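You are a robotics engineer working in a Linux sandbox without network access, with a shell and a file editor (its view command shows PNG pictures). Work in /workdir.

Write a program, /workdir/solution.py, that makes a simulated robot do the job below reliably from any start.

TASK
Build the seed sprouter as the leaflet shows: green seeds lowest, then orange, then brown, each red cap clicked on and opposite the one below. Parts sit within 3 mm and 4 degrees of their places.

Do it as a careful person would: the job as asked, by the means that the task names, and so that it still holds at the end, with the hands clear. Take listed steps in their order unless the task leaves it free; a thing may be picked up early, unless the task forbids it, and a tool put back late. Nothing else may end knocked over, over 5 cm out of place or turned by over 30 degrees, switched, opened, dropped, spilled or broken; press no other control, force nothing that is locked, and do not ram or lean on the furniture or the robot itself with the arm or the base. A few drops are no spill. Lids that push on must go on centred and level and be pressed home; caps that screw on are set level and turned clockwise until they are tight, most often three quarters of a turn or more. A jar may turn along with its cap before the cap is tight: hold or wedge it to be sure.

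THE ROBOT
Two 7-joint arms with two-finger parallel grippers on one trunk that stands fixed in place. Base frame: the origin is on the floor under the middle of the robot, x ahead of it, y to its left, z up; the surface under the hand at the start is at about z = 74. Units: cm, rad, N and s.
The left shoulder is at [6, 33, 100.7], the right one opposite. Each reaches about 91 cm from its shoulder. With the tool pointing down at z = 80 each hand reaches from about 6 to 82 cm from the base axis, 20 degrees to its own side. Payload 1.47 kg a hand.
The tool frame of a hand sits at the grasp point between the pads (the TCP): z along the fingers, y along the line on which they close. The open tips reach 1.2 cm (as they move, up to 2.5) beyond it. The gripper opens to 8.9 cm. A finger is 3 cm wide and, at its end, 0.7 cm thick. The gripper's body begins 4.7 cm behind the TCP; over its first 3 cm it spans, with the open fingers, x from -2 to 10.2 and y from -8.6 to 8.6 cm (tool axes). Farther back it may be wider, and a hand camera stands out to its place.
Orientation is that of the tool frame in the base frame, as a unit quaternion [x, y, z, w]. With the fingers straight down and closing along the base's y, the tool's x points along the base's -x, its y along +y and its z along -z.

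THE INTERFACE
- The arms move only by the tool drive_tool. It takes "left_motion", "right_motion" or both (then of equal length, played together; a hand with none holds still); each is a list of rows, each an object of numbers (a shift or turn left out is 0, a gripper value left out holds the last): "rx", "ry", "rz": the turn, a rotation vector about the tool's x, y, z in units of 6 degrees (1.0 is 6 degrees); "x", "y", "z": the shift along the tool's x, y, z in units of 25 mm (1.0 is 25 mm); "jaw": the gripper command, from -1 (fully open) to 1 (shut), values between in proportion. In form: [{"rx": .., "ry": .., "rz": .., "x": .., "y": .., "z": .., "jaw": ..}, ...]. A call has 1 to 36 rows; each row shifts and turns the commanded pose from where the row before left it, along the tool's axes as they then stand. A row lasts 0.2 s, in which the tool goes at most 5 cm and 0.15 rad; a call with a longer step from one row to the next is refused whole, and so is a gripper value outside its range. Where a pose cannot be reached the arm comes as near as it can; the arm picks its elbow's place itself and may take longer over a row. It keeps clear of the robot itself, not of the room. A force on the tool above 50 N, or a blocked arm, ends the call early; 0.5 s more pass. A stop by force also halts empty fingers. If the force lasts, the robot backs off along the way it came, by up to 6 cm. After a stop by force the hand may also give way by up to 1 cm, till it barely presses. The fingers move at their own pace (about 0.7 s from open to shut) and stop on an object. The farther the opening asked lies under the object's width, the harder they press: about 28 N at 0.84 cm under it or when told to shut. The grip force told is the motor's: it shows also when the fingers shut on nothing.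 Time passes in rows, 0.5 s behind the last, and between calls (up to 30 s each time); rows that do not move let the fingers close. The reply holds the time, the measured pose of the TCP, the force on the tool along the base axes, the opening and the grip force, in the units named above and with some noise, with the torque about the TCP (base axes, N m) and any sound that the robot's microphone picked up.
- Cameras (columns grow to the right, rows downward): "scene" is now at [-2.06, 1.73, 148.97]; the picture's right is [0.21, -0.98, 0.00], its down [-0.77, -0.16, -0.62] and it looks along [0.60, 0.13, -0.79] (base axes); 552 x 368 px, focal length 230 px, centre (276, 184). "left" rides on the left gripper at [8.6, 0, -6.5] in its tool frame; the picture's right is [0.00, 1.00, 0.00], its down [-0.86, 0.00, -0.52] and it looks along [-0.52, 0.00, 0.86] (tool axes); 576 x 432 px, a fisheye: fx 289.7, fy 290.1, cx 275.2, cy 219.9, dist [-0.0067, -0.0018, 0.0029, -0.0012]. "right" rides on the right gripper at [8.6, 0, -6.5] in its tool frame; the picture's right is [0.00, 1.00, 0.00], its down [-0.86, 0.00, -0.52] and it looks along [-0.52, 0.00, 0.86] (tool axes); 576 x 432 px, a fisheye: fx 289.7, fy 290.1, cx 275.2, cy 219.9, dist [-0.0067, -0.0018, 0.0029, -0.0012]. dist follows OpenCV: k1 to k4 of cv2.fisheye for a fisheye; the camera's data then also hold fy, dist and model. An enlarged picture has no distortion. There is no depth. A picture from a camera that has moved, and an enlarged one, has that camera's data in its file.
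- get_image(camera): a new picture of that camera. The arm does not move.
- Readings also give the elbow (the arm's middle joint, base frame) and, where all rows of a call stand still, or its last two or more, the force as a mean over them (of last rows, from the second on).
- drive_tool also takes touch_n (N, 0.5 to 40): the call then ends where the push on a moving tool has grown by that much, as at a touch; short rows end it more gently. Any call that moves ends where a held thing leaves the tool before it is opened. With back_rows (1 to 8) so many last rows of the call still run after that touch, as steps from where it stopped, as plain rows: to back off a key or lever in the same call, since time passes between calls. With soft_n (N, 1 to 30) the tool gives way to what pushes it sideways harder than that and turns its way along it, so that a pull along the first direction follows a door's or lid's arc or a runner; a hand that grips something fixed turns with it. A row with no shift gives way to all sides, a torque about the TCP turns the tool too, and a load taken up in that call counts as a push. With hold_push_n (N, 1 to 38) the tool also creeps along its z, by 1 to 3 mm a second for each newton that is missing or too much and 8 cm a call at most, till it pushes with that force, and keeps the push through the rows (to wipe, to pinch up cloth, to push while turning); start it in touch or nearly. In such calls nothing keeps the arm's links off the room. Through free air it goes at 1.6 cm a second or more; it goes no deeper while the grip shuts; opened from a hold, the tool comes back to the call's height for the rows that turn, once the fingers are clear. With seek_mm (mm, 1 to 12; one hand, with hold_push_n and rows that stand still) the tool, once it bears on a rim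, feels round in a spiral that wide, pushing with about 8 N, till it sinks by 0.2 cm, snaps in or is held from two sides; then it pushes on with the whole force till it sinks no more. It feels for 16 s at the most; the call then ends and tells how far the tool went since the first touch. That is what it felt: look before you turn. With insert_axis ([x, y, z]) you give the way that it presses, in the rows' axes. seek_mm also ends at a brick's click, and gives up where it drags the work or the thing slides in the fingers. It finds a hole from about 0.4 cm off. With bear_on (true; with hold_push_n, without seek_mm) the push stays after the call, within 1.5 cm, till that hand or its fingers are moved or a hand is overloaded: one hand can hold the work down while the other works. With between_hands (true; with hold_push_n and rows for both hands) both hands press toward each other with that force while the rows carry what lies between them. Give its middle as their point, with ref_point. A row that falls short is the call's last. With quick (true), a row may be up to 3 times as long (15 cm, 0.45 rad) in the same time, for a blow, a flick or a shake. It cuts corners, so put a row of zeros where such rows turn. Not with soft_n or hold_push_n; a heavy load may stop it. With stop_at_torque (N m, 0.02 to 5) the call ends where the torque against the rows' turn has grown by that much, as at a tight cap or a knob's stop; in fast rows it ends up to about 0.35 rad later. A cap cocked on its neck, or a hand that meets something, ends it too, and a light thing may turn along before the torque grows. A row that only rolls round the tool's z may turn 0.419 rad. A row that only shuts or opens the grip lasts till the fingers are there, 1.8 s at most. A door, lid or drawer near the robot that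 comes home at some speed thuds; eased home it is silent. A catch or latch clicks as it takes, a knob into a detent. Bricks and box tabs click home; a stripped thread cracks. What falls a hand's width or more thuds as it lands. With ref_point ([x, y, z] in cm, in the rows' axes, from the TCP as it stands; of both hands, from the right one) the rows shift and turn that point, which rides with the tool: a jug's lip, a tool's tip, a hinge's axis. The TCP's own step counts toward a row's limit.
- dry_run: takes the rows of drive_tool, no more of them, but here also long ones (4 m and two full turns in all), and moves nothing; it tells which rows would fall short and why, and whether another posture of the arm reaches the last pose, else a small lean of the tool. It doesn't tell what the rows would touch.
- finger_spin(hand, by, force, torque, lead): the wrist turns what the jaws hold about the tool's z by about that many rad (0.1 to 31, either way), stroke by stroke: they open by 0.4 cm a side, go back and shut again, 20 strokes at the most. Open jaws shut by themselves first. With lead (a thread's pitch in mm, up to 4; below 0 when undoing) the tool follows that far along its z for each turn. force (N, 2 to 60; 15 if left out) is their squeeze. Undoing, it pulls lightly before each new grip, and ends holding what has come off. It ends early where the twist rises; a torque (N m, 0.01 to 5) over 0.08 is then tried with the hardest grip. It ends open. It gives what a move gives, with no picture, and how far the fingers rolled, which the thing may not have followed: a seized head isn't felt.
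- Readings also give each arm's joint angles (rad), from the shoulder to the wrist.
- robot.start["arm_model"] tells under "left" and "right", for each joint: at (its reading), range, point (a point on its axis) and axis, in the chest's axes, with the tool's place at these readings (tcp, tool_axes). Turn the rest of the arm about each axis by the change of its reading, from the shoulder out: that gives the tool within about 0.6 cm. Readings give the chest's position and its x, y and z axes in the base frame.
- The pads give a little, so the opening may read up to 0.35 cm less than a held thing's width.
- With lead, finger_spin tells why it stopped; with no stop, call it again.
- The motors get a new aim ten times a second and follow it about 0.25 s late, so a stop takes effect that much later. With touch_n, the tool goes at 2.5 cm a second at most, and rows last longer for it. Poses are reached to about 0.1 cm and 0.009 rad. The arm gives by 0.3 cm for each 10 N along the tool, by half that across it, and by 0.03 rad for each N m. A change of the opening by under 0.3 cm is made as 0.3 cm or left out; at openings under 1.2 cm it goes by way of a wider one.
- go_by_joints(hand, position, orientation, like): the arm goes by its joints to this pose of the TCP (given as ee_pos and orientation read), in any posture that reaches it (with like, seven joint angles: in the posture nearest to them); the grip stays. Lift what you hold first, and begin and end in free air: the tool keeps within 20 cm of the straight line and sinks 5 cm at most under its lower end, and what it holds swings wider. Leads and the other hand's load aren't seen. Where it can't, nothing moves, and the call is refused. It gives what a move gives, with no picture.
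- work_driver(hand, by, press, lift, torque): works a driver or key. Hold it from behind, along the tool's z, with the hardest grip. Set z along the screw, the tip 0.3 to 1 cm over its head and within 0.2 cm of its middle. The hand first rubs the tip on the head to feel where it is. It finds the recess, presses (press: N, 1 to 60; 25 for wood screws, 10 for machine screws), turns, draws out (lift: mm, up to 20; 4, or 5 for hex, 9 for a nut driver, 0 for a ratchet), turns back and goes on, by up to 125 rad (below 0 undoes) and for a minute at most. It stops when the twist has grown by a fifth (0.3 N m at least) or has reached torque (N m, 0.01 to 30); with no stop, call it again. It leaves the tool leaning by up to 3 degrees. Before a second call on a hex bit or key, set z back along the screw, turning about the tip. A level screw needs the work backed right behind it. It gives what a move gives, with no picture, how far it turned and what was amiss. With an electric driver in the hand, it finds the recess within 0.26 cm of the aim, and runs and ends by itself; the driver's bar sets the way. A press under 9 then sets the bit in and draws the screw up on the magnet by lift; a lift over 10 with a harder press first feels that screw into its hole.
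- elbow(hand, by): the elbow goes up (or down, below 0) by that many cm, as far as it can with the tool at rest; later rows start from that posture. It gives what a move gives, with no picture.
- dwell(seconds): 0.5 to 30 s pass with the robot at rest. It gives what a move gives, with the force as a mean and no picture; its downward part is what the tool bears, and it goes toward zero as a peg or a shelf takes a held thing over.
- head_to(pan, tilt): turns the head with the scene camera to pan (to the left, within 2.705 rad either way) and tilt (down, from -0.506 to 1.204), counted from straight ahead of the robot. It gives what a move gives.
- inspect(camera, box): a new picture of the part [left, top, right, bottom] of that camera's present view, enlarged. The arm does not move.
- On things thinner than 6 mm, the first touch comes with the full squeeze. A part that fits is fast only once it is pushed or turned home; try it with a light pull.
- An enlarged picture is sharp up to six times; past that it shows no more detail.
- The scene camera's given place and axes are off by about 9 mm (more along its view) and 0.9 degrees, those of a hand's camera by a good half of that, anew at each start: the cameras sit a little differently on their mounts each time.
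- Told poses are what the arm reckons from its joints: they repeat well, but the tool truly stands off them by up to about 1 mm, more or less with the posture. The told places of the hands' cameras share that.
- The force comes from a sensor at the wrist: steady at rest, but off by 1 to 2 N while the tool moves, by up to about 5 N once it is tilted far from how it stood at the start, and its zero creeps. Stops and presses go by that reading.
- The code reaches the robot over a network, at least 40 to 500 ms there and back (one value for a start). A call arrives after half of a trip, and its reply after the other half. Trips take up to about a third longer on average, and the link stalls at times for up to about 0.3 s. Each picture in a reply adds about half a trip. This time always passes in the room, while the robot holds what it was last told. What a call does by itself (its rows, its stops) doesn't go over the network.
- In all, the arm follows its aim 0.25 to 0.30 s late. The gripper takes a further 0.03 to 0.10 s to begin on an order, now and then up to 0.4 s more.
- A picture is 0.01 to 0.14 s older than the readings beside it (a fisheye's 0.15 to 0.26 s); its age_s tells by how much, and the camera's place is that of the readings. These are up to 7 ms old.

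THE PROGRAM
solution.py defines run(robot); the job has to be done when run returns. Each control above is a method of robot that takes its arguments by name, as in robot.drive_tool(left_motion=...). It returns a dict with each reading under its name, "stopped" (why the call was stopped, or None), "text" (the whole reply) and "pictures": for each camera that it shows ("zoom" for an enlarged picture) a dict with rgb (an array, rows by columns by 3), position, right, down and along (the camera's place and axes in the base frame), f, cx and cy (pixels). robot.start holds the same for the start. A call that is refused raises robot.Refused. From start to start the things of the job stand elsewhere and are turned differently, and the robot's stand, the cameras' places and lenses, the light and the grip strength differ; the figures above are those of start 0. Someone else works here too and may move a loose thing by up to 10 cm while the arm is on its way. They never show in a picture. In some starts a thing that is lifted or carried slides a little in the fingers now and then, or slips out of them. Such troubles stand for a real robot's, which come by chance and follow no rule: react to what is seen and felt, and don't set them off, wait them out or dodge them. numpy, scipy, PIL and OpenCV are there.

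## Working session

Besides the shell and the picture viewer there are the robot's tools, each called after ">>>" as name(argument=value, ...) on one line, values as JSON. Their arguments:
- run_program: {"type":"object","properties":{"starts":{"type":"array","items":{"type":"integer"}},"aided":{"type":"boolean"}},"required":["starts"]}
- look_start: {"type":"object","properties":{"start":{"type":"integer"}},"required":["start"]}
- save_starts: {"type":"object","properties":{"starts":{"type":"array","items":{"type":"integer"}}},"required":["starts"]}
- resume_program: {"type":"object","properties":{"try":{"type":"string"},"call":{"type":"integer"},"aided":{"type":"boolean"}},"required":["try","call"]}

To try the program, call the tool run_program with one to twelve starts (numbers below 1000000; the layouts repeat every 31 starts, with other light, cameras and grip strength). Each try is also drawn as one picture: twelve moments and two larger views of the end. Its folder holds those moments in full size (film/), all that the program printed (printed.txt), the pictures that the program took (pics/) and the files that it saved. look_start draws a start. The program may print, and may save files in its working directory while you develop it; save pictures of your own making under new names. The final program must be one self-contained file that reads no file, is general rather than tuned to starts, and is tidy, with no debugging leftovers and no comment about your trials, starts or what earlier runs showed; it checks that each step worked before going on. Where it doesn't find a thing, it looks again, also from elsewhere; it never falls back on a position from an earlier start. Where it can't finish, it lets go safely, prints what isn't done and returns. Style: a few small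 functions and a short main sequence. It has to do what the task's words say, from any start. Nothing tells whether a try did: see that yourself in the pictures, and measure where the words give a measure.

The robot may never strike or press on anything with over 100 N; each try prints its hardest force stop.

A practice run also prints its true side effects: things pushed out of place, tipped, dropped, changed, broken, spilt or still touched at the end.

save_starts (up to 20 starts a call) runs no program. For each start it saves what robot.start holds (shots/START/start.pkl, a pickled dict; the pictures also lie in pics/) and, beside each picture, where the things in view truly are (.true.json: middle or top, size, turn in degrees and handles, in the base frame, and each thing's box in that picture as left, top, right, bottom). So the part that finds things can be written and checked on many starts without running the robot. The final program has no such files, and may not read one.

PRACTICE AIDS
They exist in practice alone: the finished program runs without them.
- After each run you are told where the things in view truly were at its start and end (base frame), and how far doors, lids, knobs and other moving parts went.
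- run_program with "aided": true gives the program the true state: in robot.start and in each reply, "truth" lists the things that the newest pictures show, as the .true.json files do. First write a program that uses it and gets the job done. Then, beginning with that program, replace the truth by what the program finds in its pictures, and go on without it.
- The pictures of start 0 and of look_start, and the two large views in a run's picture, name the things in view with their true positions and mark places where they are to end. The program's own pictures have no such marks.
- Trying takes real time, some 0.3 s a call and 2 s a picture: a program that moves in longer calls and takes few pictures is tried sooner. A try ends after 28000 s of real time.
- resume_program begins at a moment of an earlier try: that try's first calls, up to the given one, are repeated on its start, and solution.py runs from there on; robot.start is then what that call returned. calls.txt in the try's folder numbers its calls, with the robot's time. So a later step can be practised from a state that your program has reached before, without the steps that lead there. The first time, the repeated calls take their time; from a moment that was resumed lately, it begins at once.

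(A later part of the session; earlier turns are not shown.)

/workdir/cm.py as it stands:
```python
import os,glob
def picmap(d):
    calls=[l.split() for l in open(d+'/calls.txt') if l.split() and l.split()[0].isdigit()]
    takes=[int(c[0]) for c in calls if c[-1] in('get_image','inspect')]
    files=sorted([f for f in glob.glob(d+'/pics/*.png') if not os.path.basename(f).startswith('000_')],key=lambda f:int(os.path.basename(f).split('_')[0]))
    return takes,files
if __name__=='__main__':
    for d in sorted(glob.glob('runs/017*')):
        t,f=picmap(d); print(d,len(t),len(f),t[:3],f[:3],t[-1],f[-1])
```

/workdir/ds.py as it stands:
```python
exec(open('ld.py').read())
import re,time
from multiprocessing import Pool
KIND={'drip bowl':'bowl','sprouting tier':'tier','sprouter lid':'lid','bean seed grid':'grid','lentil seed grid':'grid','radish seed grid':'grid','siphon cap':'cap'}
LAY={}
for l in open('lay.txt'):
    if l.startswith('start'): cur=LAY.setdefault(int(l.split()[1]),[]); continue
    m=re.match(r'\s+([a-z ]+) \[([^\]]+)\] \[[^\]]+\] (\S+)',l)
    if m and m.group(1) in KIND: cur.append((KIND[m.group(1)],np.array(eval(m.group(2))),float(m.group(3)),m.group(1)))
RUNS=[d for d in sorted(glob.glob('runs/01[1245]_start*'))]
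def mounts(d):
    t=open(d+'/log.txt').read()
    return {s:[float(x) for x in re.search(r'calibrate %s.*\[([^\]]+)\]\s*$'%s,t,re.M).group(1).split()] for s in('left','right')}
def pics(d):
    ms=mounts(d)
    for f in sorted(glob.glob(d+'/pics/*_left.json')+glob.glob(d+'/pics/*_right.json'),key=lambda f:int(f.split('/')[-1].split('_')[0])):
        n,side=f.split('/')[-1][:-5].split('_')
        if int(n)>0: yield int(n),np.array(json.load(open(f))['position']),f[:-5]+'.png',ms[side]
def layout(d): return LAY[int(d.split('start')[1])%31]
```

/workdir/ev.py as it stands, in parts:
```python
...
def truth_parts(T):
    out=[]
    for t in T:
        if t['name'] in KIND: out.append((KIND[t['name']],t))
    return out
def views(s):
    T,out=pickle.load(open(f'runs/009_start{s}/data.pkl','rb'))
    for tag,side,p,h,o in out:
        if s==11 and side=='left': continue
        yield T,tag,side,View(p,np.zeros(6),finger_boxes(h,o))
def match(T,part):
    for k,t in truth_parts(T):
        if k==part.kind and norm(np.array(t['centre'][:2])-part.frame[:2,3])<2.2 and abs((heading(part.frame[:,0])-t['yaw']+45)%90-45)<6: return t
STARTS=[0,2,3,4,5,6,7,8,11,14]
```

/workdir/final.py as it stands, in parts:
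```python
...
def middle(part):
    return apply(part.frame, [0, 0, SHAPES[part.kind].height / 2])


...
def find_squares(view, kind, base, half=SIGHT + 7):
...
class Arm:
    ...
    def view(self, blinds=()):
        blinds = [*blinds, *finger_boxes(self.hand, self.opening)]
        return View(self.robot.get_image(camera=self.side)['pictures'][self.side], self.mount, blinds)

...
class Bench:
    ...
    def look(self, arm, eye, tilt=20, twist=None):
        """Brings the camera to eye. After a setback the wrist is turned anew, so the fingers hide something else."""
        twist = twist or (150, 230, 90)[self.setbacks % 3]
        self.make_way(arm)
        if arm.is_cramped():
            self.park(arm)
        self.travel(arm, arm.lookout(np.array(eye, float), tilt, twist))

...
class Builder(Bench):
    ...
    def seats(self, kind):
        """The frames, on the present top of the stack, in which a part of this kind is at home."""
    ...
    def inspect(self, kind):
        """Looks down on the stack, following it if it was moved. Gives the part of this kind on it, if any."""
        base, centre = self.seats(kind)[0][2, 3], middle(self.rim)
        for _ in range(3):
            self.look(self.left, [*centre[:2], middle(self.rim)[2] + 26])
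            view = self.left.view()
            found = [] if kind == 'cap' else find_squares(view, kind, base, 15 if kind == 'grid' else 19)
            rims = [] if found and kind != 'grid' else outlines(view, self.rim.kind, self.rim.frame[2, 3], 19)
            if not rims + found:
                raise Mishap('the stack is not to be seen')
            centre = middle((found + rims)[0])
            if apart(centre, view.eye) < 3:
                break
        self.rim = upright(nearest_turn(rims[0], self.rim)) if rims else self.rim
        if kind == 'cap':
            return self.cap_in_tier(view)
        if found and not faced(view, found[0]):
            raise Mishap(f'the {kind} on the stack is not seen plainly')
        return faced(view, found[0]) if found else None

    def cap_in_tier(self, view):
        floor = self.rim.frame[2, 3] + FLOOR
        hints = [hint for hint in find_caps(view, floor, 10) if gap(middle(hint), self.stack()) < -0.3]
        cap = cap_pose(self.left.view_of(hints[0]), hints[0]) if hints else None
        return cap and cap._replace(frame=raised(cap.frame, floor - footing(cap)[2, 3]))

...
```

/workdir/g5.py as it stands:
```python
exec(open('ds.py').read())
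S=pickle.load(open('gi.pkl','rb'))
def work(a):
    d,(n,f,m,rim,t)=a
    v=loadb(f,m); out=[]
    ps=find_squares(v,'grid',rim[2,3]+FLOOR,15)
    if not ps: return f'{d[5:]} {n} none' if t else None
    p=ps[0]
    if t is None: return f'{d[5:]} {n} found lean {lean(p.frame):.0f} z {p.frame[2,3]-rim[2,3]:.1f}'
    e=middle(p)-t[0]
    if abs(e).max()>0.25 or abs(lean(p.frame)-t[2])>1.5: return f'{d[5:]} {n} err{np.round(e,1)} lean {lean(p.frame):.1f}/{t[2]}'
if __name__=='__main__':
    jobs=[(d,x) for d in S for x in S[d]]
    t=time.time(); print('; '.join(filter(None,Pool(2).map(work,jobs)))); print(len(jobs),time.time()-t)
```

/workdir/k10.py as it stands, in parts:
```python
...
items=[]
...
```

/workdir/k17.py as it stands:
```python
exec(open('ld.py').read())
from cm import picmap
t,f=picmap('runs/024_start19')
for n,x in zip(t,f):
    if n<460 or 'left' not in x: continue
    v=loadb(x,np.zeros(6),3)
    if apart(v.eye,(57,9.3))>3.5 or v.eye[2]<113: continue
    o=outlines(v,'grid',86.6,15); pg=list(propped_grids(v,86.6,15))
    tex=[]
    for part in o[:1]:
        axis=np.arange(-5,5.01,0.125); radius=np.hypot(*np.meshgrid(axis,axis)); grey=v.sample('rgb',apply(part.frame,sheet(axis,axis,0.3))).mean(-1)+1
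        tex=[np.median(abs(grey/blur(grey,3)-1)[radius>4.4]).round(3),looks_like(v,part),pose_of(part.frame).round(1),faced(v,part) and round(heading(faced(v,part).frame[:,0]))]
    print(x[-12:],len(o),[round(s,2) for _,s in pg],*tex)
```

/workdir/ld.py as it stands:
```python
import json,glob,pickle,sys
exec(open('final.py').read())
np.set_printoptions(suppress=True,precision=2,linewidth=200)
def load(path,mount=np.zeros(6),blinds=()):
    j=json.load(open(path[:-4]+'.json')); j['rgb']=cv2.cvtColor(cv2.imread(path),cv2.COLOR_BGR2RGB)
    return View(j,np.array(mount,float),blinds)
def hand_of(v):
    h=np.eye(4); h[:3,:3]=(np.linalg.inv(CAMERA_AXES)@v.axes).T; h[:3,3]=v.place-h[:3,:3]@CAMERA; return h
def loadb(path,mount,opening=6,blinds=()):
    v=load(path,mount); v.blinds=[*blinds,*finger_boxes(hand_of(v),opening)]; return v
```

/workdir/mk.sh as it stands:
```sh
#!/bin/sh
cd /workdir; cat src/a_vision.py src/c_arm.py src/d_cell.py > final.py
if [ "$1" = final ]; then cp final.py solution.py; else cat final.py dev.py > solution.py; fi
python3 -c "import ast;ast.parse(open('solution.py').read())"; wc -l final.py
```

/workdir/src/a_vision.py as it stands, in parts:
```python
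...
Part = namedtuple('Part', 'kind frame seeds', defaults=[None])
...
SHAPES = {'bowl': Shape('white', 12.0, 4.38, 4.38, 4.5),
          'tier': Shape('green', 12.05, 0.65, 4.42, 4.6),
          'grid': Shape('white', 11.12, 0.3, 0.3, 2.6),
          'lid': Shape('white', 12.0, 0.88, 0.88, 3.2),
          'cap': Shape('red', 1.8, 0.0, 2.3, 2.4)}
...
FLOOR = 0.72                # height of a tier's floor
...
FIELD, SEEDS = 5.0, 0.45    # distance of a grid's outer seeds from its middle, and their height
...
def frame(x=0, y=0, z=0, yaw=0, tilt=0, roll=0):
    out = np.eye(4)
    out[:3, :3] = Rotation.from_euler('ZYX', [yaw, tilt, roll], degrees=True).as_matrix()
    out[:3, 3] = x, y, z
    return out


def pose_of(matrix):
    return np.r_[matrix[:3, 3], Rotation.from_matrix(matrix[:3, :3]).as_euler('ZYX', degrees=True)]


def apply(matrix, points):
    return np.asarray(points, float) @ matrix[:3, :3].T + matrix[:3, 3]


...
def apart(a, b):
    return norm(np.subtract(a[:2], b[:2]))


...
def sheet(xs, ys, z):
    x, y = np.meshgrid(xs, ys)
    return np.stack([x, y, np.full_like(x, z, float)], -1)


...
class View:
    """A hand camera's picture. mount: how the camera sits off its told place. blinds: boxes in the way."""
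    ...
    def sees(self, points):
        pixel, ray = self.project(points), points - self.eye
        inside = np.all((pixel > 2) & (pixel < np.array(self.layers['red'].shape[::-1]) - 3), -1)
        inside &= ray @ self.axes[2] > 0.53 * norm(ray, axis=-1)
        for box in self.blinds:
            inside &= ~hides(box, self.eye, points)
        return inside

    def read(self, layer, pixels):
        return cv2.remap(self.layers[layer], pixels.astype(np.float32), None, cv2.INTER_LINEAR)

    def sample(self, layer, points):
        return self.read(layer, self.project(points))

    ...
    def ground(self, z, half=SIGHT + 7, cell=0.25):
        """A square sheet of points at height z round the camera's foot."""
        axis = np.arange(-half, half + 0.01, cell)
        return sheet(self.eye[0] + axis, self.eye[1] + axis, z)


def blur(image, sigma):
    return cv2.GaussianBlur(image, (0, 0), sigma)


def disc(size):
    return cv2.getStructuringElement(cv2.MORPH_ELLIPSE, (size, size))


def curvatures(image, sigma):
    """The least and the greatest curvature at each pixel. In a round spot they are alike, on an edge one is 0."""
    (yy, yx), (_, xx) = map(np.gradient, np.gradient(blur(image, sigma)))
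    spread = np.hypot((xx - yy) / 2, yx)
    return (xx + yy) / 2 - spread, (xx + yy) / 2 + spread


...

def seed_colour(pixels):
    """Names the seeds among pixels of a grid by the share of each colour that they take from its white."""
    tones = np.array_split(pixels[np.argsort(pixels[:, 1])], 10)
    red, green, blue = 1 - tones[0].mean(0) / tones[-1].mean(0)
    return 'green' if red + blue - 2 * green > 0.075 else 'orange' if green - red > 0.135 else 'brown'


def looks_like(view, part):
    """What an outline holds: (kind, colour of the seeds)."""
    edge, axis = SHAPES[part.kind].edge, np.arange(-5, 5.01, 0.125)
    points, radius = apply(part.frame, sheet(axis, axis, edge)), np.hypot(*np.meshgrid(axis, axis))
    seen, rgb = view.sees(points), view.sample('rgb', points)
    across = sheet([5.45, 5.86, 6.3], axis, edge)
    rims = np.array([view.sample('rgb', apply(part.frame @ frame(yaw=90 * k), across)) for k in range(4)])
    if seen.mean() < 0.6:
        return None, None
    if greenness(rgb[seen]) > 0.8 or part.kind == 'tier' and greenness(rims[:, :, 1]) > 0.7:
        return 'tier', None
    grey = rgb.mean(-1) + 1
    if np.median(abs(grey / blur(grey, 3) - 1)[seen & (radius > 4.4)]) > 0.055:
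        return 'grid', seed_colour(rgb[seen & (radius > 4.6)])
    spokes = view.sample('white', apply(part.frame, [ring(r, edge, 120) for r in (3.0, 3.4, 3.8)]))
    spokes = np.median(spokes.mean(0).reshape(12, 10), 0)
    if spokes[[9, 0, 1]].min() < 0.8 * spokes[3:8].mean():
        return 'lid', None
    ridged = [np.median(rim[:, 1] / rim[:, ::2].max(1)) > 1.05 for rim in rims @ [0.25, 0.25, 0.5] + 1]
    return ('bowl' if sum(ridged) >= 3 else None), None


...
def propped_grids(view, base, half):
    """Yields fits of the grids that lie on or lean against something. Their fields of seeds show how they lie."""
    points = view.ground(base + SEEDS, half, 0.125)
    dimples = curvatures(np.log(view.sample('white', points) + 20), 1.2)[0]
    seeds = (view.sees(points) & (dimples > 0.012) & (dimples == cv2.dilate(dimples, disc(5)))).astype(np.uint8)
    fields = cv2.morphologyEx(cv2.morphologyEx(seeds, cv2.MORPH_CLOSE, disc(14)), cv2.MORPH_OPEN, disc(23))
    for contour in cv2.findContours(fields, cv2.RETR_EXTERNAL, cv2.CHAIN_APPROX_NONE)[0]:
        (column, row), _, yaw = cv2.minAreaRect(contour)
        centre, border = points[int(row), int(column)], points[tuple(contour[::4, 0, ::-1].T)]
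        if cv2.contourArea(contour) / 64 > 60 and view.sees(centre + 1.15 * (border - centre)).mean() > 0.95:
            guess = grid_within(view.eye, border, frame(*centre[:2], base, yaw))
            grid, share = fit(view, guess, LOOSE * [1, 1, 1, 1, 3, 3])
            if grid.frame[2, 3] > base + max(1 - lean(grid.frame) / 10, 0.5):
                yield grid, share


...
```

```bash
cd /workdir; cat > k18.py <<'EOF'
exec(open('ld.py').read())
ims=[]
for n in('677','730','785','951'):
    v=loadb(f'runs/024_start19/pics/{n}_left.png',np.zeros(6),3); base,half=86.6,15
    points = v.ground(base + SEEDS, half, 0.125)[40:-40,40:-40]
    W=v.sample('white', points); dimples = curvatures(np.log(W + 20), 1.2)[0]; row=[np.dstack([W]*3)]
    for th in(0.012,0.008,0.005):
        seeds = (v.sees(points) & (dimples > th) & (dimples == cv2.dilate(dimples, disc(5)))).astype(np.uint8)
        fields = cv2.morphologyEx(cv2.morphologyEx(seeds, cv2.MORPH_CLOSE, disc(14)), cv2.MORPH_OPEN, disc(23))
        row.append(np.dstack([fields*120,fields*120,seeds*255]))
    ims.append(np.hstack(row))
cv2.imwrite('a.png',cv2.resize(np.vstack(ims).clip(0,255).astype(np.uint8),None,fx=1.6,fy=1.6))
EOF
python3 k18.py; cat > k19.py <<'EOF'
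exec(open('k10.py').read().split('def work')[0])
axis=np.arange(-5,5.01,0.125); radius=np.hypot(*np.meshgrid(axis,axis))
R={}
for f,m,how,P in items:
    if P.kind=='tier': continue
    j=json.load(open(f[:-4]+'.json')); rgb=cv2.cvtColor(cv2.imread(f),cv2.COLOR_BGR2RGB).astype(np.float32)
    v=View.__new__(View); v.picture,v.mount,v.blinds=j,np.array(m,float),[]
    v.axes=np.array([j['right'],j['down'],j['along']],float); v.place=np.array(j['position'],float); r=[]
    for g in(1,1.3):
        v.layers={'rgb':(rgb*g).clip(0,255)}
        grey=v.sample('rgb',apply(P.frame,sheet(axis,axis,SHAPES[P.kind].edge))).mean(-1)+1; t=abs(grey/blur(grey,3)-1)[radius>4.4]
        r+=[np.median(t),np.percentile(t,75)]
    R.setdefault((P.kind,P.seeds),[]).append(r)
for k,r in R.items(): print(k,len(r),np.min(r,0).round(3)*1000,np.max(r,0).round(3)*1000)
EOF
python3 k19.py; cat e4.py
```

```text
('bowl', None) 32 [19. 41. 20. 42.] [28. 72. 30. 72.]
('grid', 'green') 65 [171. 240. 168. 222.] [290. 400. 291. 401.]
('grid', 'orange') 61 [118. 172. 104. 140.] [207. 287. 207. 287.]
('grid', 'brown') 87 [ 85. 112.  45.  71.] [141. 191. 142. 191.]
('lid', None) 62 [2. 7. 0. 2.] [10. 18. 10. 18.]
exec(open('ev.py').read())
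COL={'bean':'green','lent':'orange','radi':'brown'}
def work(s):
    log=[];st=dict(n=0,faced=0,unfaced=0,caps=0)
    for T,tag,side,v in views(s):
        if tag=='cap':
            ts=[t for k,t in truth_parts(T) if k=='cap']; t=min(ts,key=lambda t:apart(t['centre'],v.eye))
            g=Part('cap',frame(t['centre'][0]+.4,t['centre'][1]-.3,74.4))
            ways = [frame()] + [frame(yaw=yaw, tilt=90) for yaw in range(0, 360, 60)]
            t0=time.time(); r=[fit(v,g._replace(frame=frame(*middle(g)) @ way @ frame(z=-1.2)),LOOSE*[1,1,1,8,1,1]) for way in ways]
            r.sort(key=lambda x:-x[1]); c=r[0][0]
            oth=max(x[1] for x in r if x[0].frame[:3,2]@c.frame[:3,2]<0.8)
            log.append(f"{s} cap d={np.round(middle(c)-t['centre'],2)} lean {lean(c.frame):.0f}/{t['tilt']} yaw {(heading(c.frame[:,2])-t['yaw']+180)%360-180:.0f} share {r[0][1]:.2f} other {oth:.2f} {time.time()-t0:.1f}s")
            continue
        for kind in ('tier','grid','lid','bowl'):
            got=set()
            for p in find_squares(v,kind,74 if kind=='bowl' else 74.8):
                t=match(T,p); st['n']+=1
                if not t: log.append(f'{s} {tag} FALSE {kind} {np.round(pose_of(p.frame),1)}'); continue
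                got.add(id(t))
                if kind=='grid' and p.seeds!=COL[t['name'][:4]]: log.append(f'{s} {tag} COLOUR {t["name"]} {p.seeds} {apart(middle(p),v.eye):.0f}')
                if kind in('grid','tier'):
                    f=faced(v,p)
                    if f is None:
                        st['unfaced']+=1
                        if apart(middle(p),v.eye)<10: log.append(f'{s} {tag} unfaced {kind} {apart(middle(p),v.eye):.0f}')
                    elif abs((heading(f.frame[:,0])-t['yaw']+180)%360-180)>10: log.append(f'{s} {tag} FACING {kind} {apart(middle(p),v.eye):.0f}')
                    else: st['faced']+=1
            for k,t in truth_parts(T):
                c=np.array(t['centre'])
                if k==kind and id(t) not in got and apart(c,v.eye)<21 and v.sees(c+ring(8,0)).mean()>0.9: log.append(f"{s} {tag} miss {t['name']} {apart(c,v.eye):.0f}")
        cs=find_caps(v,74.4); ts=[np.array(t['centre']) for k,t in truth_parts(T) if k=='cap']
        for c in cs:
            st['caps']+=1
            if min(apart(middle(c),t) for t in ts)>2: log.append(f'{s} {tag} FALSE cap {np.round(middle(c),1)}')
        for t in ts:
            if apart(t,v.eye)<21 and v.sees(t+ring(1.5,0)).all() and not any(apart(middle(c),t)<2 for c in cs): log.append(f'{s} {tag} miss cap {apart(t,v.eye):.0f}')
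    return '\n'.join(log+[str(st)])
if __name__=='__main__':
    t=time.time(); print('\n'.join(Pool(2).map(work,STARTS))); print(time.time()-t)
```

View /workdir/a.png

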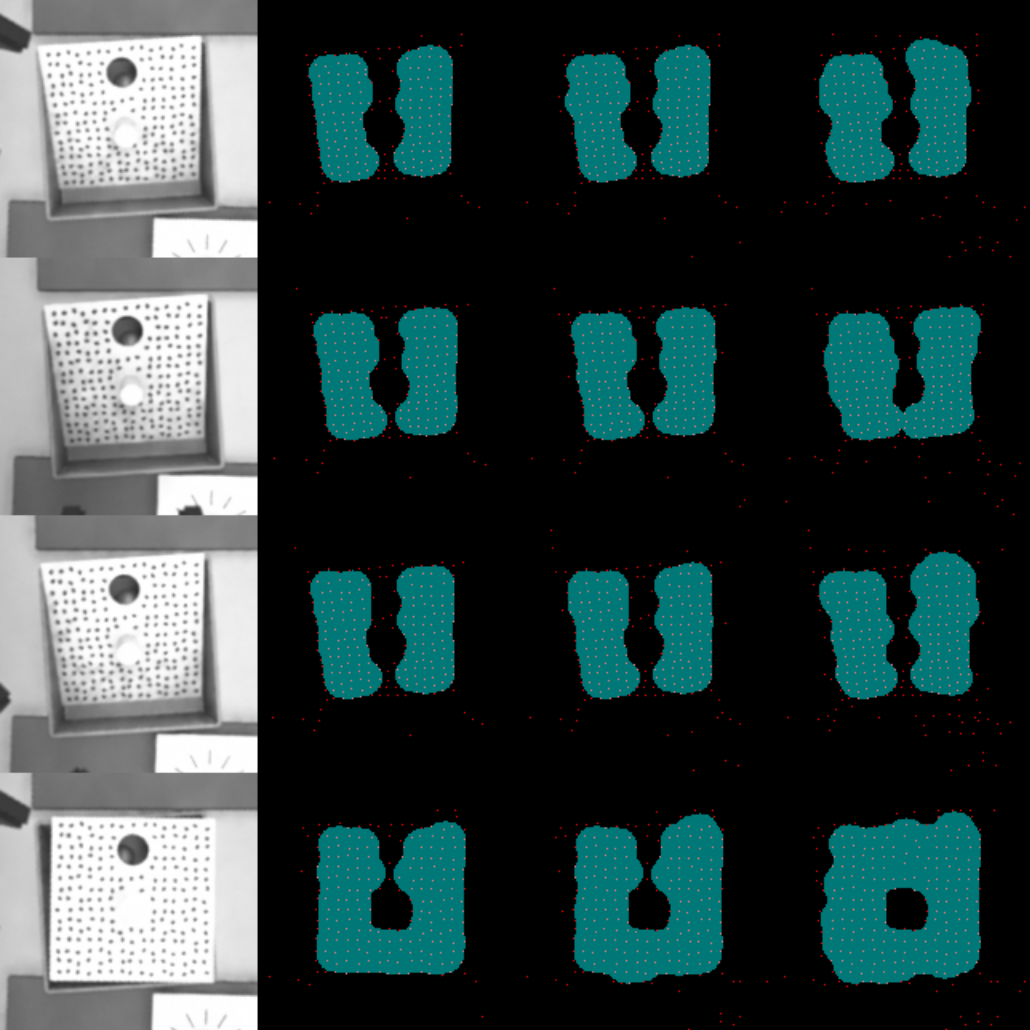

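```bash
cd /workdir; cat ev.py | head -30; cat > k20.py <<'EOF'
exec(open('ev.py').read())
axis=np.arange(-5,5.01,0.125); radius=np.hypot(*np.meshgrid(axis,axis))
def meas(v,P):
    pts=apply(P.frame,sheet(axis,axis,SHAPES[P.kind].edge)); seen=v.sees(pts); r=[]
    if seen.mean()<0.6: return None
    for g in(1,1.3):
        grey=(v.sample('rgb',pts)*g).clip(0,255).mean(-1)+1; z=seen&(radius>4.4)
        d=curvatures(np.log(grey+20),1.2)[0]
        r+=[np.median(abs(grey/blur(grey,3)-1)[z]),10*d.clip(0)[z].mean(),np.percentile(d[z],90)*3]
    return r
R={}
for s in STARTS:
    for T,tag,side,v in views(s):
        if tag=='cap': continue
        for k,t in truth_parts(T):
            if k in('bowl','grid','lid') and apart(t['centre'],v.eye)<23:
                P=Part(k,frame(*t['centre'],t['yaw'])@frame(z=-SHAPES[k].height/2)); r=meas(v,P)
                if r: R.setdefault(t['name'],[]).append(r)
for n,p in(('1006',(57.6,9.4,90.4,0.8)),('1059',(57.4,9.4,90.4,.9)),('540',(57.5,9.9,86.3,86.3))):
    R.setdefault('s19',[]).append(meas(loadb(f'runs/024_start19/pics/{n}_left.png',np.zeros(6),3),Part('grid',frame(*p))))
for k,r in R.items(): print(k.ljust(18),len(r),np.min(r,0).round(3)*1000,np.median(r,0).round(3)*1000,np.max(r,0).round(3)*1000)
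EOF
python3 k20.py; OMP_NUM_THREADS=1 python3 g5.py
```

```text
import pickle,sys,time
from multiprocessing import Pool
exec(open('src/a_vision.py').read())
KIND={'drip bowl':'bowl','sprouting tier':'tier','sprouter lid':'lid','bean seed grid':'grid','lentil seed grid':'grid','radish seed grid':'grid','siphon cap':'cap'}
def truth_parts(T):
    out=[]
    for t in T:
        if t['name'] in KIND: out.append((KIND[t['name']],t))
    return out
def views(s):
    T,out=pickle.load(open(f'runs/009_start{s}/data.pkl','rb'))
    for tag,side,p,h,o in out:
        if s==11 and side=='left': continue
        yield T,tag,side,View(p,np.zeros(6),finger_boxes(h,o))
def match(T,part):
    for k,t in truth_parts(T):
        if k==part.kind and norm(np.array(t['centre'][:2])-part.frame[:2,3])<2.2 and abs((heading(part.frame[:,0])-t['yaw']+45)%90-45)<6: return t
STARTS=[0,2,3,4,5,6,7,8,11,14]
016_start36 500 err[ 0.1 -0.   4. ] lean 0.1/0.0; 017_start14 513 found lean 38 z 4.4; 017_start14 570 found lean 37 z 4.3; 017_start14 629 found lean 38 z 4.3; 017_start14 685 found lean 37 z 4.3; 017_start14 753 found lean 38 z 4.3; 017_start14 810 found lean 38 z 4.3; 017_start14 866 found lean 38 z 4.3; 017_start14 925 found lean 39 z 4.3; 017_start14 1037 found lean 38 z 4.3; 017_start37 451 found lean 21 z 2.7; 017_start37 519 found lean 21 z 2.7; 017_start37 618 found lean 16 z 2.3; 017_start37 681 found lean 16 z 2.3; 017_start37 737 found lean 15 z 2.4; 017_start37 1246 none; 017_start37 1252 none; 017_start37 1259 none; 017_start37 1265 none; 017_start37 1271 none; 017_start37 1284 none; 017_start37 1290 none; 017_start37 1297 none; 017_start37 1303 none; 017_start37 1405 none
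185 75.23364305496216Traceback (most recent call last):
  File "/workdir/k20.py", line 20, in <module>
    R.setdefault('s19',[]).append(meas(loadb(f'runs/024_start19/pics/{n}_left.png',np.zeros(6),3),Part('grid',frame(*p))))
                                       ^^^^^
NameError: name 'loadb' is not defined
```

```bash
cd /workdir; sed -i "1i exec(open('ld.py').read())" k20.py; python3 k20.py; python3 - <<'EOF'
p='src/a_vision.py'; s=open(p).read()
old="    fields = cv2.morphologyEx(cv2.morphologyEx(seeds, cv2.MORPH_CLOSE, disc(14)), cv2.MORPH_OPEN, disc(23))\n"
new="""    fields = binary_fill_holes(cv2.morphologyEx(seeds, cv2.MORPH_CLOSE, disc(14))).astype(np.uint8)
    fields = cv2.morphologyEx(fields, cv2.MORPH_OPEN, disc(23))
"""
assert old in s; open(p,'w').write(s.replace(old,new))
EOF
./mk.sh; OMP_NUM_THREADS=1 python3 g5.py; python3 k17.py | grep -v '86.[23] 8[67]'
```

```text
sprouter lid       33 [2. 1. 0. 0. 0. 0.] [7. 3. 1. 6. 3. 1.] [11.  5.  2. 11.  5.  2.]
drip bowl          37 [10.  2.  1.  5.  1.  0.] [16.  3.  3. 16.  3.  3.] [42.  6.  7. 46.  6.  7.]
bean seed grid     45 [111.  29.  34.  67.  20.  21.] [204.  74.  94. 191.  71.  94.] [274. 108. 146. 275. 108. 146.]
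lentil seed grid   44 [81. 21. 26. 81. 21. 25.] [142.  43.  57. 130.  44.  57.] [200.  65.  83. 183.  63.  80.]
radish seed grid   26 [59. 20. 27. 42. 16. 21.] [117.  54.  69. 103.  53.  65.] [160.  88. 112. 159.  92. 118.]
s19                3 [45. 24. 29.  9.  6.  7.] [49. 26. 32. 11.  7.  7.] [70. 33. 45. 23. 13. 14.]
1153 final.py
016_start36 500 err[ 0.1 -0.   4. ] lean 0.1/0.0; 017_start14 513 found lean 38 z 4.3; 017_start14 570 found lean 37 z 4.3; 017_start14 629 found lean 38 z 4.3; 017_start14 685 found lean 37 z 4.3; 017_start14 753 found lean 38 z 4.3; 017_start14 810 found lean 38 z 4.3; 017_start14 866 found lean 38 z 4.3; 017_start14 925 found lean 39 z 4.3; 017_start14 981 found lean 39 z 4.3; 017_start14 1037 found lean 38 z 4.3; 017_start37 451 found lean 21 z 2.7; 017_start37 519 found lean 21 z 2.7; 017_start37 618 found lean 16 z 2.3; 017_start37 681 found lean 16 z 2.3; 017_start37 737 found lean 15 z 2.4; 017_start37 1246 none; 017_start37 1252 none; 017_start37 1259 none; 017_start37 1265 err[ 0.  0. -0.] lean 1.6/0.0; 017_start37 1271 none; 017_start37 1277 none; 017_start37 1284 none; 017_start37 1290 none; 017_start37 1297 none; 017_start37 1303 none; 017_start37 1309 none; 017_start37 1393 none; 017_start37 1405 none; 017_start37 1411 none; 017_start37 1429 none
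185 73.59534478187561
516_left.png 1 [] 0.008 ('tier', None) [57.6 10.1 86.1 86.2 -0.7  0.3] -94
677_left.png 1 [np.float64(1.0)] 0.074 ('grid', 'brown') [56.7  8.9 88.3 86.4 20.3  0.2] -94
730_left.png 2 [np.float64(1.0)] 0.09 ('grid', 'brown') [57.   8.7 88.3 86.1 21.3 -0.6] -94
785_left.png 1 [np.float64(1.0)] 0.077 ('grid', 'brown') [57.   8.9 88.3 86.2 20.6 -0.2] -94
951_left.png 1 [np.float64(0.99)] 0.055 (None, None) [57.4  9.4 90.3  0.8 -0.2 -0.2] -89
003_left.png 1 [np.float64(0.98)] 0.056 ('grid', 'brown') [57.7  9.2 90.3  0.8 -0.2 -1. ] -89
006_left.png 1 [np.float64(0.99)] 0.049 (None, None) [57.6  9.4 90.4 90.8  0.7 -0.6] -89
059_left.png 1 [np.float64(0.99)] 0.044 (None, None) [57.4  9.4 90.4 90.9  0.5  0.1] -89
115_left.png 1 [np.float64(0.99)] 0.056 ('grid', 'brown') [57.7  9.2 90.4  0.8 -0.6 -1. ] -89
```

```bash
cd /workdir; python3 - <<'EOF'
p='src/a_vision.py'; s=open(p).read()
old=s[s.index("    grey = rgb.mean(-1) + 1\n"):s.index("        return 'grid', seed_colour")]
s=s.replace(old,"    if dimples_at(view, points)[seen & (radius > 4.4)].mean() > 0.0012:\n")
s=s.replace("    dimples = curvatures(np.log(view.sample('white', points) + 20), 1.2)[0]\n","    dimples = dimples_at(view, points)\n")
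s=s.replace('''def seed_colour(pixels):''','''def dimples_at(view, points):
    """How much each point of a fine sheet looks like a dark seed."""
    return curvatures(np.log(view.sample('white', points) + 20), 1.2)[0].clip(0)


def seed_colour(pixels):''')
open(p,'w').write(s)
EOF
./mk.sh; sed -i 's/d=curvatures(np.log(grey+20),1.2)\[0\]/d=curvatures(np.log((v.sample("rgb",pts)*g).clip(0,255)@np.float32([.25,.25,.5])+20),1.2)[0]/' k20.py; python3 k20.py; cat > k18.py <<'EOF'
exec(open('ld.py').read())
S=pickle.load(open('gi.pkl','rb'))['runs/017_start37']
ims=[]
for n,f,m,rim,t in S:
  if n in(1246,1265,1277,1393):
    v=loadb(f,m); base,half=rim[2,3]+FLOOR,15; print(n,t,pose_of(rim))
    points = v.ground(base + SEEDS, half, 0.125)
    W=v.sample('rgb', points)[...,::-1]; dimples = dimples_at(v,points); row=[W]
    seeds = (v.sees(points) & (dimples > 0.012) & (dimples == cv2.dilate(dimples, disc(5)))).astype(np.uint8)
    c=cv2.morphologyEx(seeds, cv2.MORPH_CLOSE, disc(14))
    for c in (c,binary_fill_holes(c).astype(np.uint8)):
        fields = cv2.morphologyEx(c, cv2.MORPH_OPEN, disc(23))
        row.append(np.dstack([fields*120,fields*120,seeds*255]))
    print([(pose_of(g.frame).round(1),s) for g,s in propped_grids(v,base,half)])
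    ims.append(np.hstack(row))
cv2.imwrite('a.png',cv2.resize(np.vstack(ims).clip(0,255).astype(np.uint8),None,fx=1.2,fy=1.2))
EOF
python3 k18.py
```

```text
1157 final.py
sprouter lid       33 [2. 1. 0. 0. 0. 0.] [7. 3. 1. 6. 3. 1.] [11.  5.  2. 11.  5.  2.]
drip bowl          37 [10.  2.  1.  5.  1.  0.] [16.  3.  3. 16.  3.  3.] [42.  6.  6. 46.  6.  7.]
bean seed grid     45 [111.  30.  35.  67.  22.  23.] [204.  77.  98. 191.  75.  99.] [274. 113. 154. 275. 115. 154.]
lentil seed grid   44 [81. 23. 28. 81. 24. 29.] [142.  49.  64. 130.  49.  65.] [200.  73.  95. 183.  72.  95.]
radish seed grid   26 [59. 20. 28. 42. 17. 22.] [117.  55.  71. 103.  56.  67.] [160.  92. 118. 159.  95. 122.]
s19                3 [45. 25. 31.  9.  6.  7.] [49. 27. 34. 11.  7.  8.] [70. 35. 47. 23. 15. 16.]
1246 (array([59.6, 21.9, 87.8]), 28.0, 0.0) [57.35 23.67 81.88 92.4   0.    0.  ]
[(array([ 59.7,  23.4,  90.3,  29.1,   8.9, -43.5]), np.float64(0.5277777777777778))]
1265 (array([59.6, 21.9, 87.8]), 28.0, 0.0) [57.35 23.67 81.88 92.4   0.    0.  ]
[(array([59.6, 21.9, 86.5, 27.9, -0.6, -1.5]), np.float64(0.8194444444444444))]
1277 (array([59.6, 21.9, 87.8]), 28.0, 0.0) [57.35 23.67 81.88 92.4   0.    0.  ]
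[(array([60.9, 22.1, 93. , 19.3, -0.7, 33.9]), np.float64(0.4172661870503597))]
1393 (array([55.4, 26.1, 87.8]), 66.0, 0.0) [57.35 23.67 81.88 92.4   0.    0.  ]
[]
```

View /workdir/a.png

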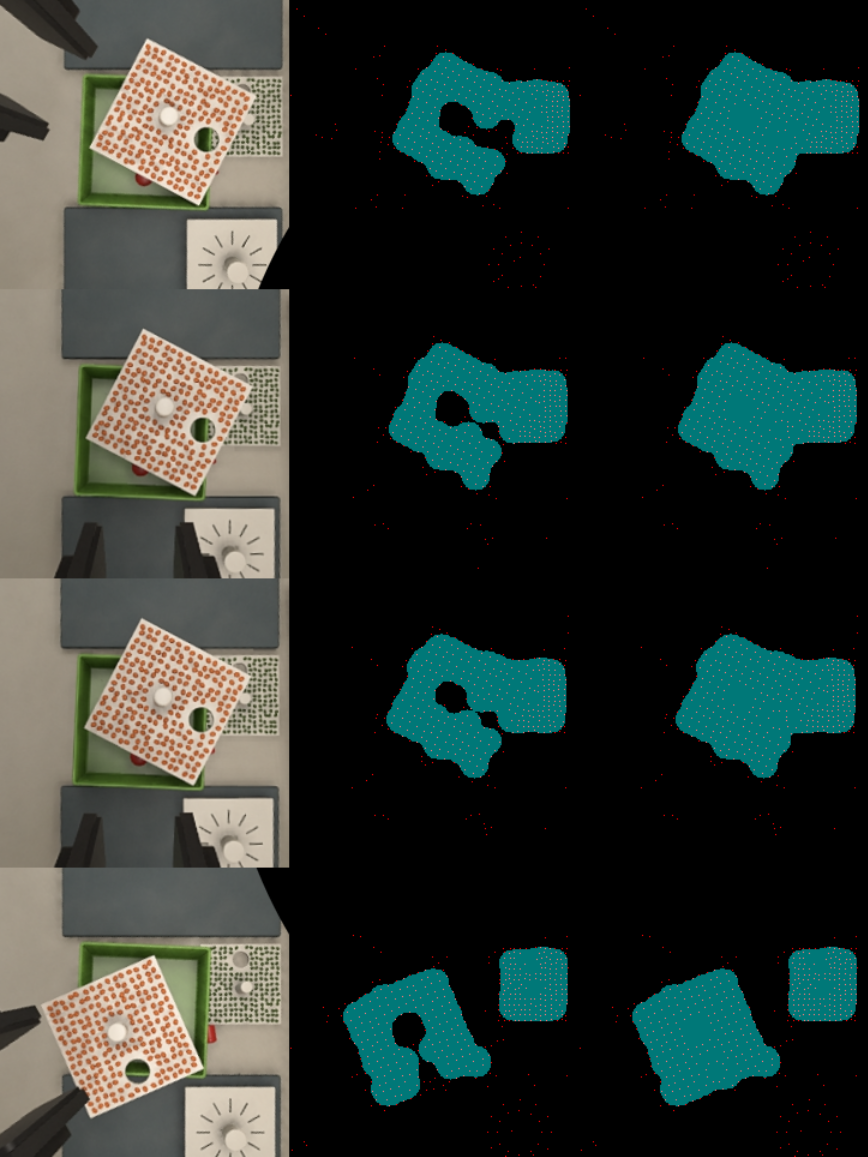

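```bash
cd /workdir; python3 - <<'EOF'
p='src/d_cell.py'; s=open(p).read()
old=s[s.index("        base, centre = self.seats(kind)[0][2, 3], middle(self.rim)"):s.index("            rims = [] if found and kind")]
new='''        centre = middle(self.rim)
        for _ in range(3):
            self.look(self.left, [*centre[:2], middle(self.rim)[2] + 26])
            view = self.left.view()
            found = [] if kind == 'cap' else self.squares_on_stack(view, kind)
'''
s=s.replace(old,new)
s=s.replace('''    def cap_in_tier(self, view):''','''    def squares_on_stack(self, view, kind):
        """The parts of a kind that lie about as high as their seat. A grid may also have come to rest on the rim."""
        base = self.seats(kind)[0][2, 3]
        if kind != 'grid':
            return find_squares(view, kind, base, 19)
        on_rim = base - FLOOR + SHAPES['tier'].height
        return find_squares(view, kind, base, 15) or find_squares(view, kind, on_rim, 15)

    def cap_in_tier(self, view):''')
open(p,'w').write(s)
EOF
./mk.sh; awk 'length>120' final.py; sed -i "s/ps=find_squares(v,'grid',rim\[2,3\]+FLOOR,15)/ps=find_squares(v,'grid',rim[2,3]+FLOOR,15) or find_squares(v,'grid',rim[2,3]+4.6,15)/" g5.py; OMP_NUM_THREADS=1 python3 g5.py; python3 k17.py | grep -v '86.[23] 8[67]'; OMP_NUM_THREADS=1 python3 e4.py > e4.txt; grep -v ' cap d=' e4.txt
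```

```text
1165 final.py
016_start36 500 err[ 0.1 -0.   4. ] lean 0.1/0.0; 017_start14 513 found lean 38 z 4.3; 017_start14 570 found lean 37 z 4.3; 017_start14 629 found lean 38 z 4.3; 017_start14 685 found lean 37 z 4.3; 017_start14 753 found lean 38 z 4.3; 017_start14 810 found lean 38 z 4.3; 017_start14 866 found lean 38 z 4.3; 017_start14 925 found lean 39 z 4.3; 017_start14 981 found lean 39 z 4.3; 017_start14 1037 found lean 38 z 4.3; 017_start37 451 found lean 21 z 2.7; 017_start37 519 found lean 21 z 2.7; 017_start37 618 found lean 16 z 2.3; 017_start37 681 found lean 16 z 2.3; 017_start37 737 found lean 15 z 2.4; 017_start37 1265 err[ 0.  0. -0.] lean 1.6/0.0
185 81.012521982193
516_left.png 1 [] 0.008 ('tier', None) [57.6 10.1 86.1 86.2 -0.7  0.3] -94
677_left.png 1 [np.float64(1.0)] 0.074 ('grid', 'brown') [56.7  8.9 88.3 86.4 20.3  0.2] -94
730_left.png 2 [np.float64(1.0)] 0.09 ('grid', 'brown') [57.   8.7 88.3 86.1 21.3 -0.6] -94
785_left.png 1 [np.float64(1.0)] 0.077 ('grid', 'brown') [57.   8.9 88.3 86.2 20.6 -0.2] -94
951_left.png 1 [np.float64(0.99)] 0.055 ('grid', 'brown') [57.4  9.4 90.3  0.8 -0.2 -0.2] -89
003_left.png 1 [np.float64(0.98)] 0.056 ('grid', 'brown') [57.7  9.2 90.3  0.8 -0.2 -1. ] -89
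006_left.png 1 [np.float64(0.99)] 0.049 ('grid', 'brown') [57.6  9.4 90.4 90.8  0.7 -0.6] -89
059_left.png 1 [np.float64(0.99)] 0.044 ('grid', 'brown') [57.4  9.4 90.4 90.9  0.5  0.1] -89
115_left.png 1 [np.float64(0.99)] 0.056 ('grid', 'brown') [57.7  9.2 90.4  0.8 -0.6 -1. ] -89
{'n': 27, 'faced': 19, 'unfaced': 2, 'caps': 8}
2 B COLOUR lentil seed grid brown 19
{'n': 22, 'faced': 15, 'unfaced': 1, 'caps': 11}
{'n': 26, 'faced': 17, 'unfaced': 1, 'caps': 15}
4 B COLOUR lentil seed grid brown 22
{'n': 25, 'faced': 15, 'unfaced': 2, 'caps': 10}
{'n': 27, 'faced': 16, 'unfaced': 3, 'caps': 12}
{'n': 30, 'faced': 19, 'unfaced': 2, 'caps': 15}
{'n': 26, 'faced': 16, 'unfaced': 4, 'caps': 9}
{'n': 25, 'faced': 17, 'unfaced': 2, 'caps': 10}
{'n': 8, 'faced': 6, 'unfaced': 1, 'caps': 7}
{'n': 25, 'faced': 14, 'unfaced': 4, 'caps': 9}
168.03661489486694
```

```bash
cd /workdir; cat > k21.py <<'EOF'
exec(open('ev.py').read())
axis=np.arange(-5,5.01,0.125); radius=np.hypot(*np.meshgrid(axis,axis))
R={}
for s in STARTS:
    for T,tag,side,v in views(s):
        if tag=='cap': continue
        for k,t in truth_parts(T):
            dd=apart(t['centre'],v.eye)
            if k=='grid' and dd<23:
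                pts=apply(frame(*t['centre'],t['yaw'])@frame(z=-1.3),sheet(axis,axis,0.3)); seen=v.sees(pts)
                if seen.mean()<0.6: continue
                x=v.sample('rgb',pts)[seen&(radius>4.6)]; tn=np.array_split(x[np.argsort(x[:,1])],10); r,g,b=1-tn[0].mean(0)/tn[-1].mean(0)
                R.setdefault((t['name'][:6],int(dd>8)+int(dd>15)),[]).append((g,g-r,r+b-2*g,g-r-0.2*g))
for k in sorted(R): print(k,len(R[k]),np.min(R[k],0).round(3),np.max(R[k],0).round(3))
D=pickle.load(open('k11.pkl','rb'))
def feat(x,n):
    t=np.array_split(x[np.argsort(x[:,1])],n); return 1-t[0].mean(0)/t[-1].mean(0)
for name in('brown','orange'): print(name,*[np.percentile([feat(Q[a],10)@(-1,0.8,0) for f,nm,Q in D if nm==name],[0,100]).round(3) for a in range(4)])
EOF
python3 k21.py
```

```text
('bean s', 0) 13 [ 0.547 -0.062  0.105 -0.187] [ 0.651 -0.033  0.205 -0.143]
('bean s', 1) 10 [ 0.435 -0.045  0.033 -0.157] [ 0.578 -0.01   0.147 -0.116]
('bean s', 2) 22 [ 0.492 -0.056  0.005 -0.178] [ 0.65  -0.007  0.194 -0.11 ]
('lentil', 0) 10 [ 0.506  0.13  -0.123  0.022] [ 0.59   0.263 -0.06   0.15 ]
('lentil', 1) 8 [ 0.384 -0.048 -0.114 -0.168] [0.6   0.234 0.021 0.131]
('lentil', 2) 26 [ 0.402 -0.058 -0.125 -0.17 ] [0.578 0.259 0.027 0.156]
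('radish', 0) 10 [ 0.462 -0.008 -0.038 -0.12 ] [ 0.703  0.072  0.008 -0.054]
('radish', 1) 4 [ 0.352 -0.023 -0.026 -0.137] [ 0.58   0.057  0.016 -0.049]
('radish', 2) 12 [ 0.278  0.003 -0.03  -0.112] [ 0.699  0.074  0.004 -0.041]
brown [-0.1   -0.024] [-0.091  0.029] [-0.084  0.038] [-0.089 -0.014]
orange [0.07  0.149] [0.067 0.276] [0.09  0.284] [0.07  0.155]
```

```bash
cd /workdir; cat > k21.py <<'EOF'
exec(open('ev.py').read())
axis=np.arange(-5,5.01,0.125); radius=np.hypot(*np.meshgrid(axis,axis))
X=[]
for s in STARTS:
    for T,tag,side,v in views(s):
        if tag=='cap': continue
        for p in find_squares(v,'grid',74.8):
            t=match(T,p); pts=apply(p.frame,sheet(axis,axis,0.3))
            X.append(({'bean':'green','lent':'orange','radi':'brown'}[t['name'][:4]],apart(t['centre'],v.eye),v.sample('rgb',pts)[v.sees(pts)&(radius>4.6)]))
pickle.dump(X,open('k21.pkl','wb'))
EOF
python3 k21.py; cat > k22.py <<'EOF'
import pickle,numpy as np
X=pickle.load(open('k21.pkl','rb')); D=pickle.load(open('k11.pkl','rb'))
for n,av in((4,np.mean),(6,np.mean),(10,np.mean),(4,np.median),(6,np.median)):
    def feat(x):
        t=np.array_split(x[np.argsort(x[:,1])],n); return 1-av(t[0],0)/av(t[-1],0)
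    sets=[[(nm,x) for nm,d,x in X if d>12],[(nm,x) for nm,d,x in X if d<=12]]+[[(nm,Q[a]) for f,nm,Q in D] for a in range(4)]
    print(n,av.__name__)
    for lab,w,lo,hi in(('g-r',(-1,1,0),('brown',),'orange'),('r+b-2g',(1,-2,1),('brown','orange'),'green')):
        print('  ',lab,*[f"{max(feat(x)@w for nm,x in S if nm in lo):.3f}/{min(feat(x)@w for nm,x in S if nm==hi):.3f}" for S in sets])
EOF
python3 k22.py
```

```text
4 mean
   g-r 0.057/0.107 0.054/0.122 0.044/0.167 0.076/0.158 0.111/0.172 0.044/0.161
   r+b-2g 0.001/0.076 -0.005/0.087 0.007/0.115 0.036/0.104 0.043/0.107 -0.003/0.101
6 mean
   g-r 0.066/0.119 0.064/0.133 0.051/0.181 0.080/0.170 0.119/0.186 0.052/0.173
   r+b-2g 0.003/0.083 -0.005/0.094 0.010/0.125 0.034/0.114 0.043/0.115 -0.004/0.107
10 mean
   g-r 0.073/0.129 0.073/0.143 0.057/0.183 0.082/0.171 0.124/0.196 0.059/0.176
   r+b-2g 0.004/0.089 -0.004/0.099 0.011/0.131 0.032/0.121 0.040/0.121 -0.005/0.109
4 median
   g-r 0.056/0.103 0.054/0.116 0.044/0.158 0.079/0.142 0.114/0.169 0.047/0.146
   r+b-2g 0.005/0.074 -0.004/0.092 0.009/0.113 0.043/0.097 0.051/0.110 0.009/0.112
6 median
   g-r 0.058/0.109 0.062/0.126 0.051/0.161 0.082/0.148 0.125/0.181 0.050/0.154
   r+b-2g 0.003/0.083 -0.005/0.095 0.011/0.122 0.044/0.106 0.048/0.119 0.009/0.114
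```

```bash
cd /workdir; sed -i "s/red + blue - 2 \* green > 0.075 else 'orange' if green - red > 0.135/red + blue - 2 * green > 0.06 else 'orange' if green - red > 0.11/" src/a_vision.py; grep -n "else 'orange'" src/a_vision.py; ./mk.sh
```

```text
344:    return 'green' if red + blue - 2 * green > 0.06 else 'orange' if green - red > 0.11 else 'brown'
1165 final.py
```

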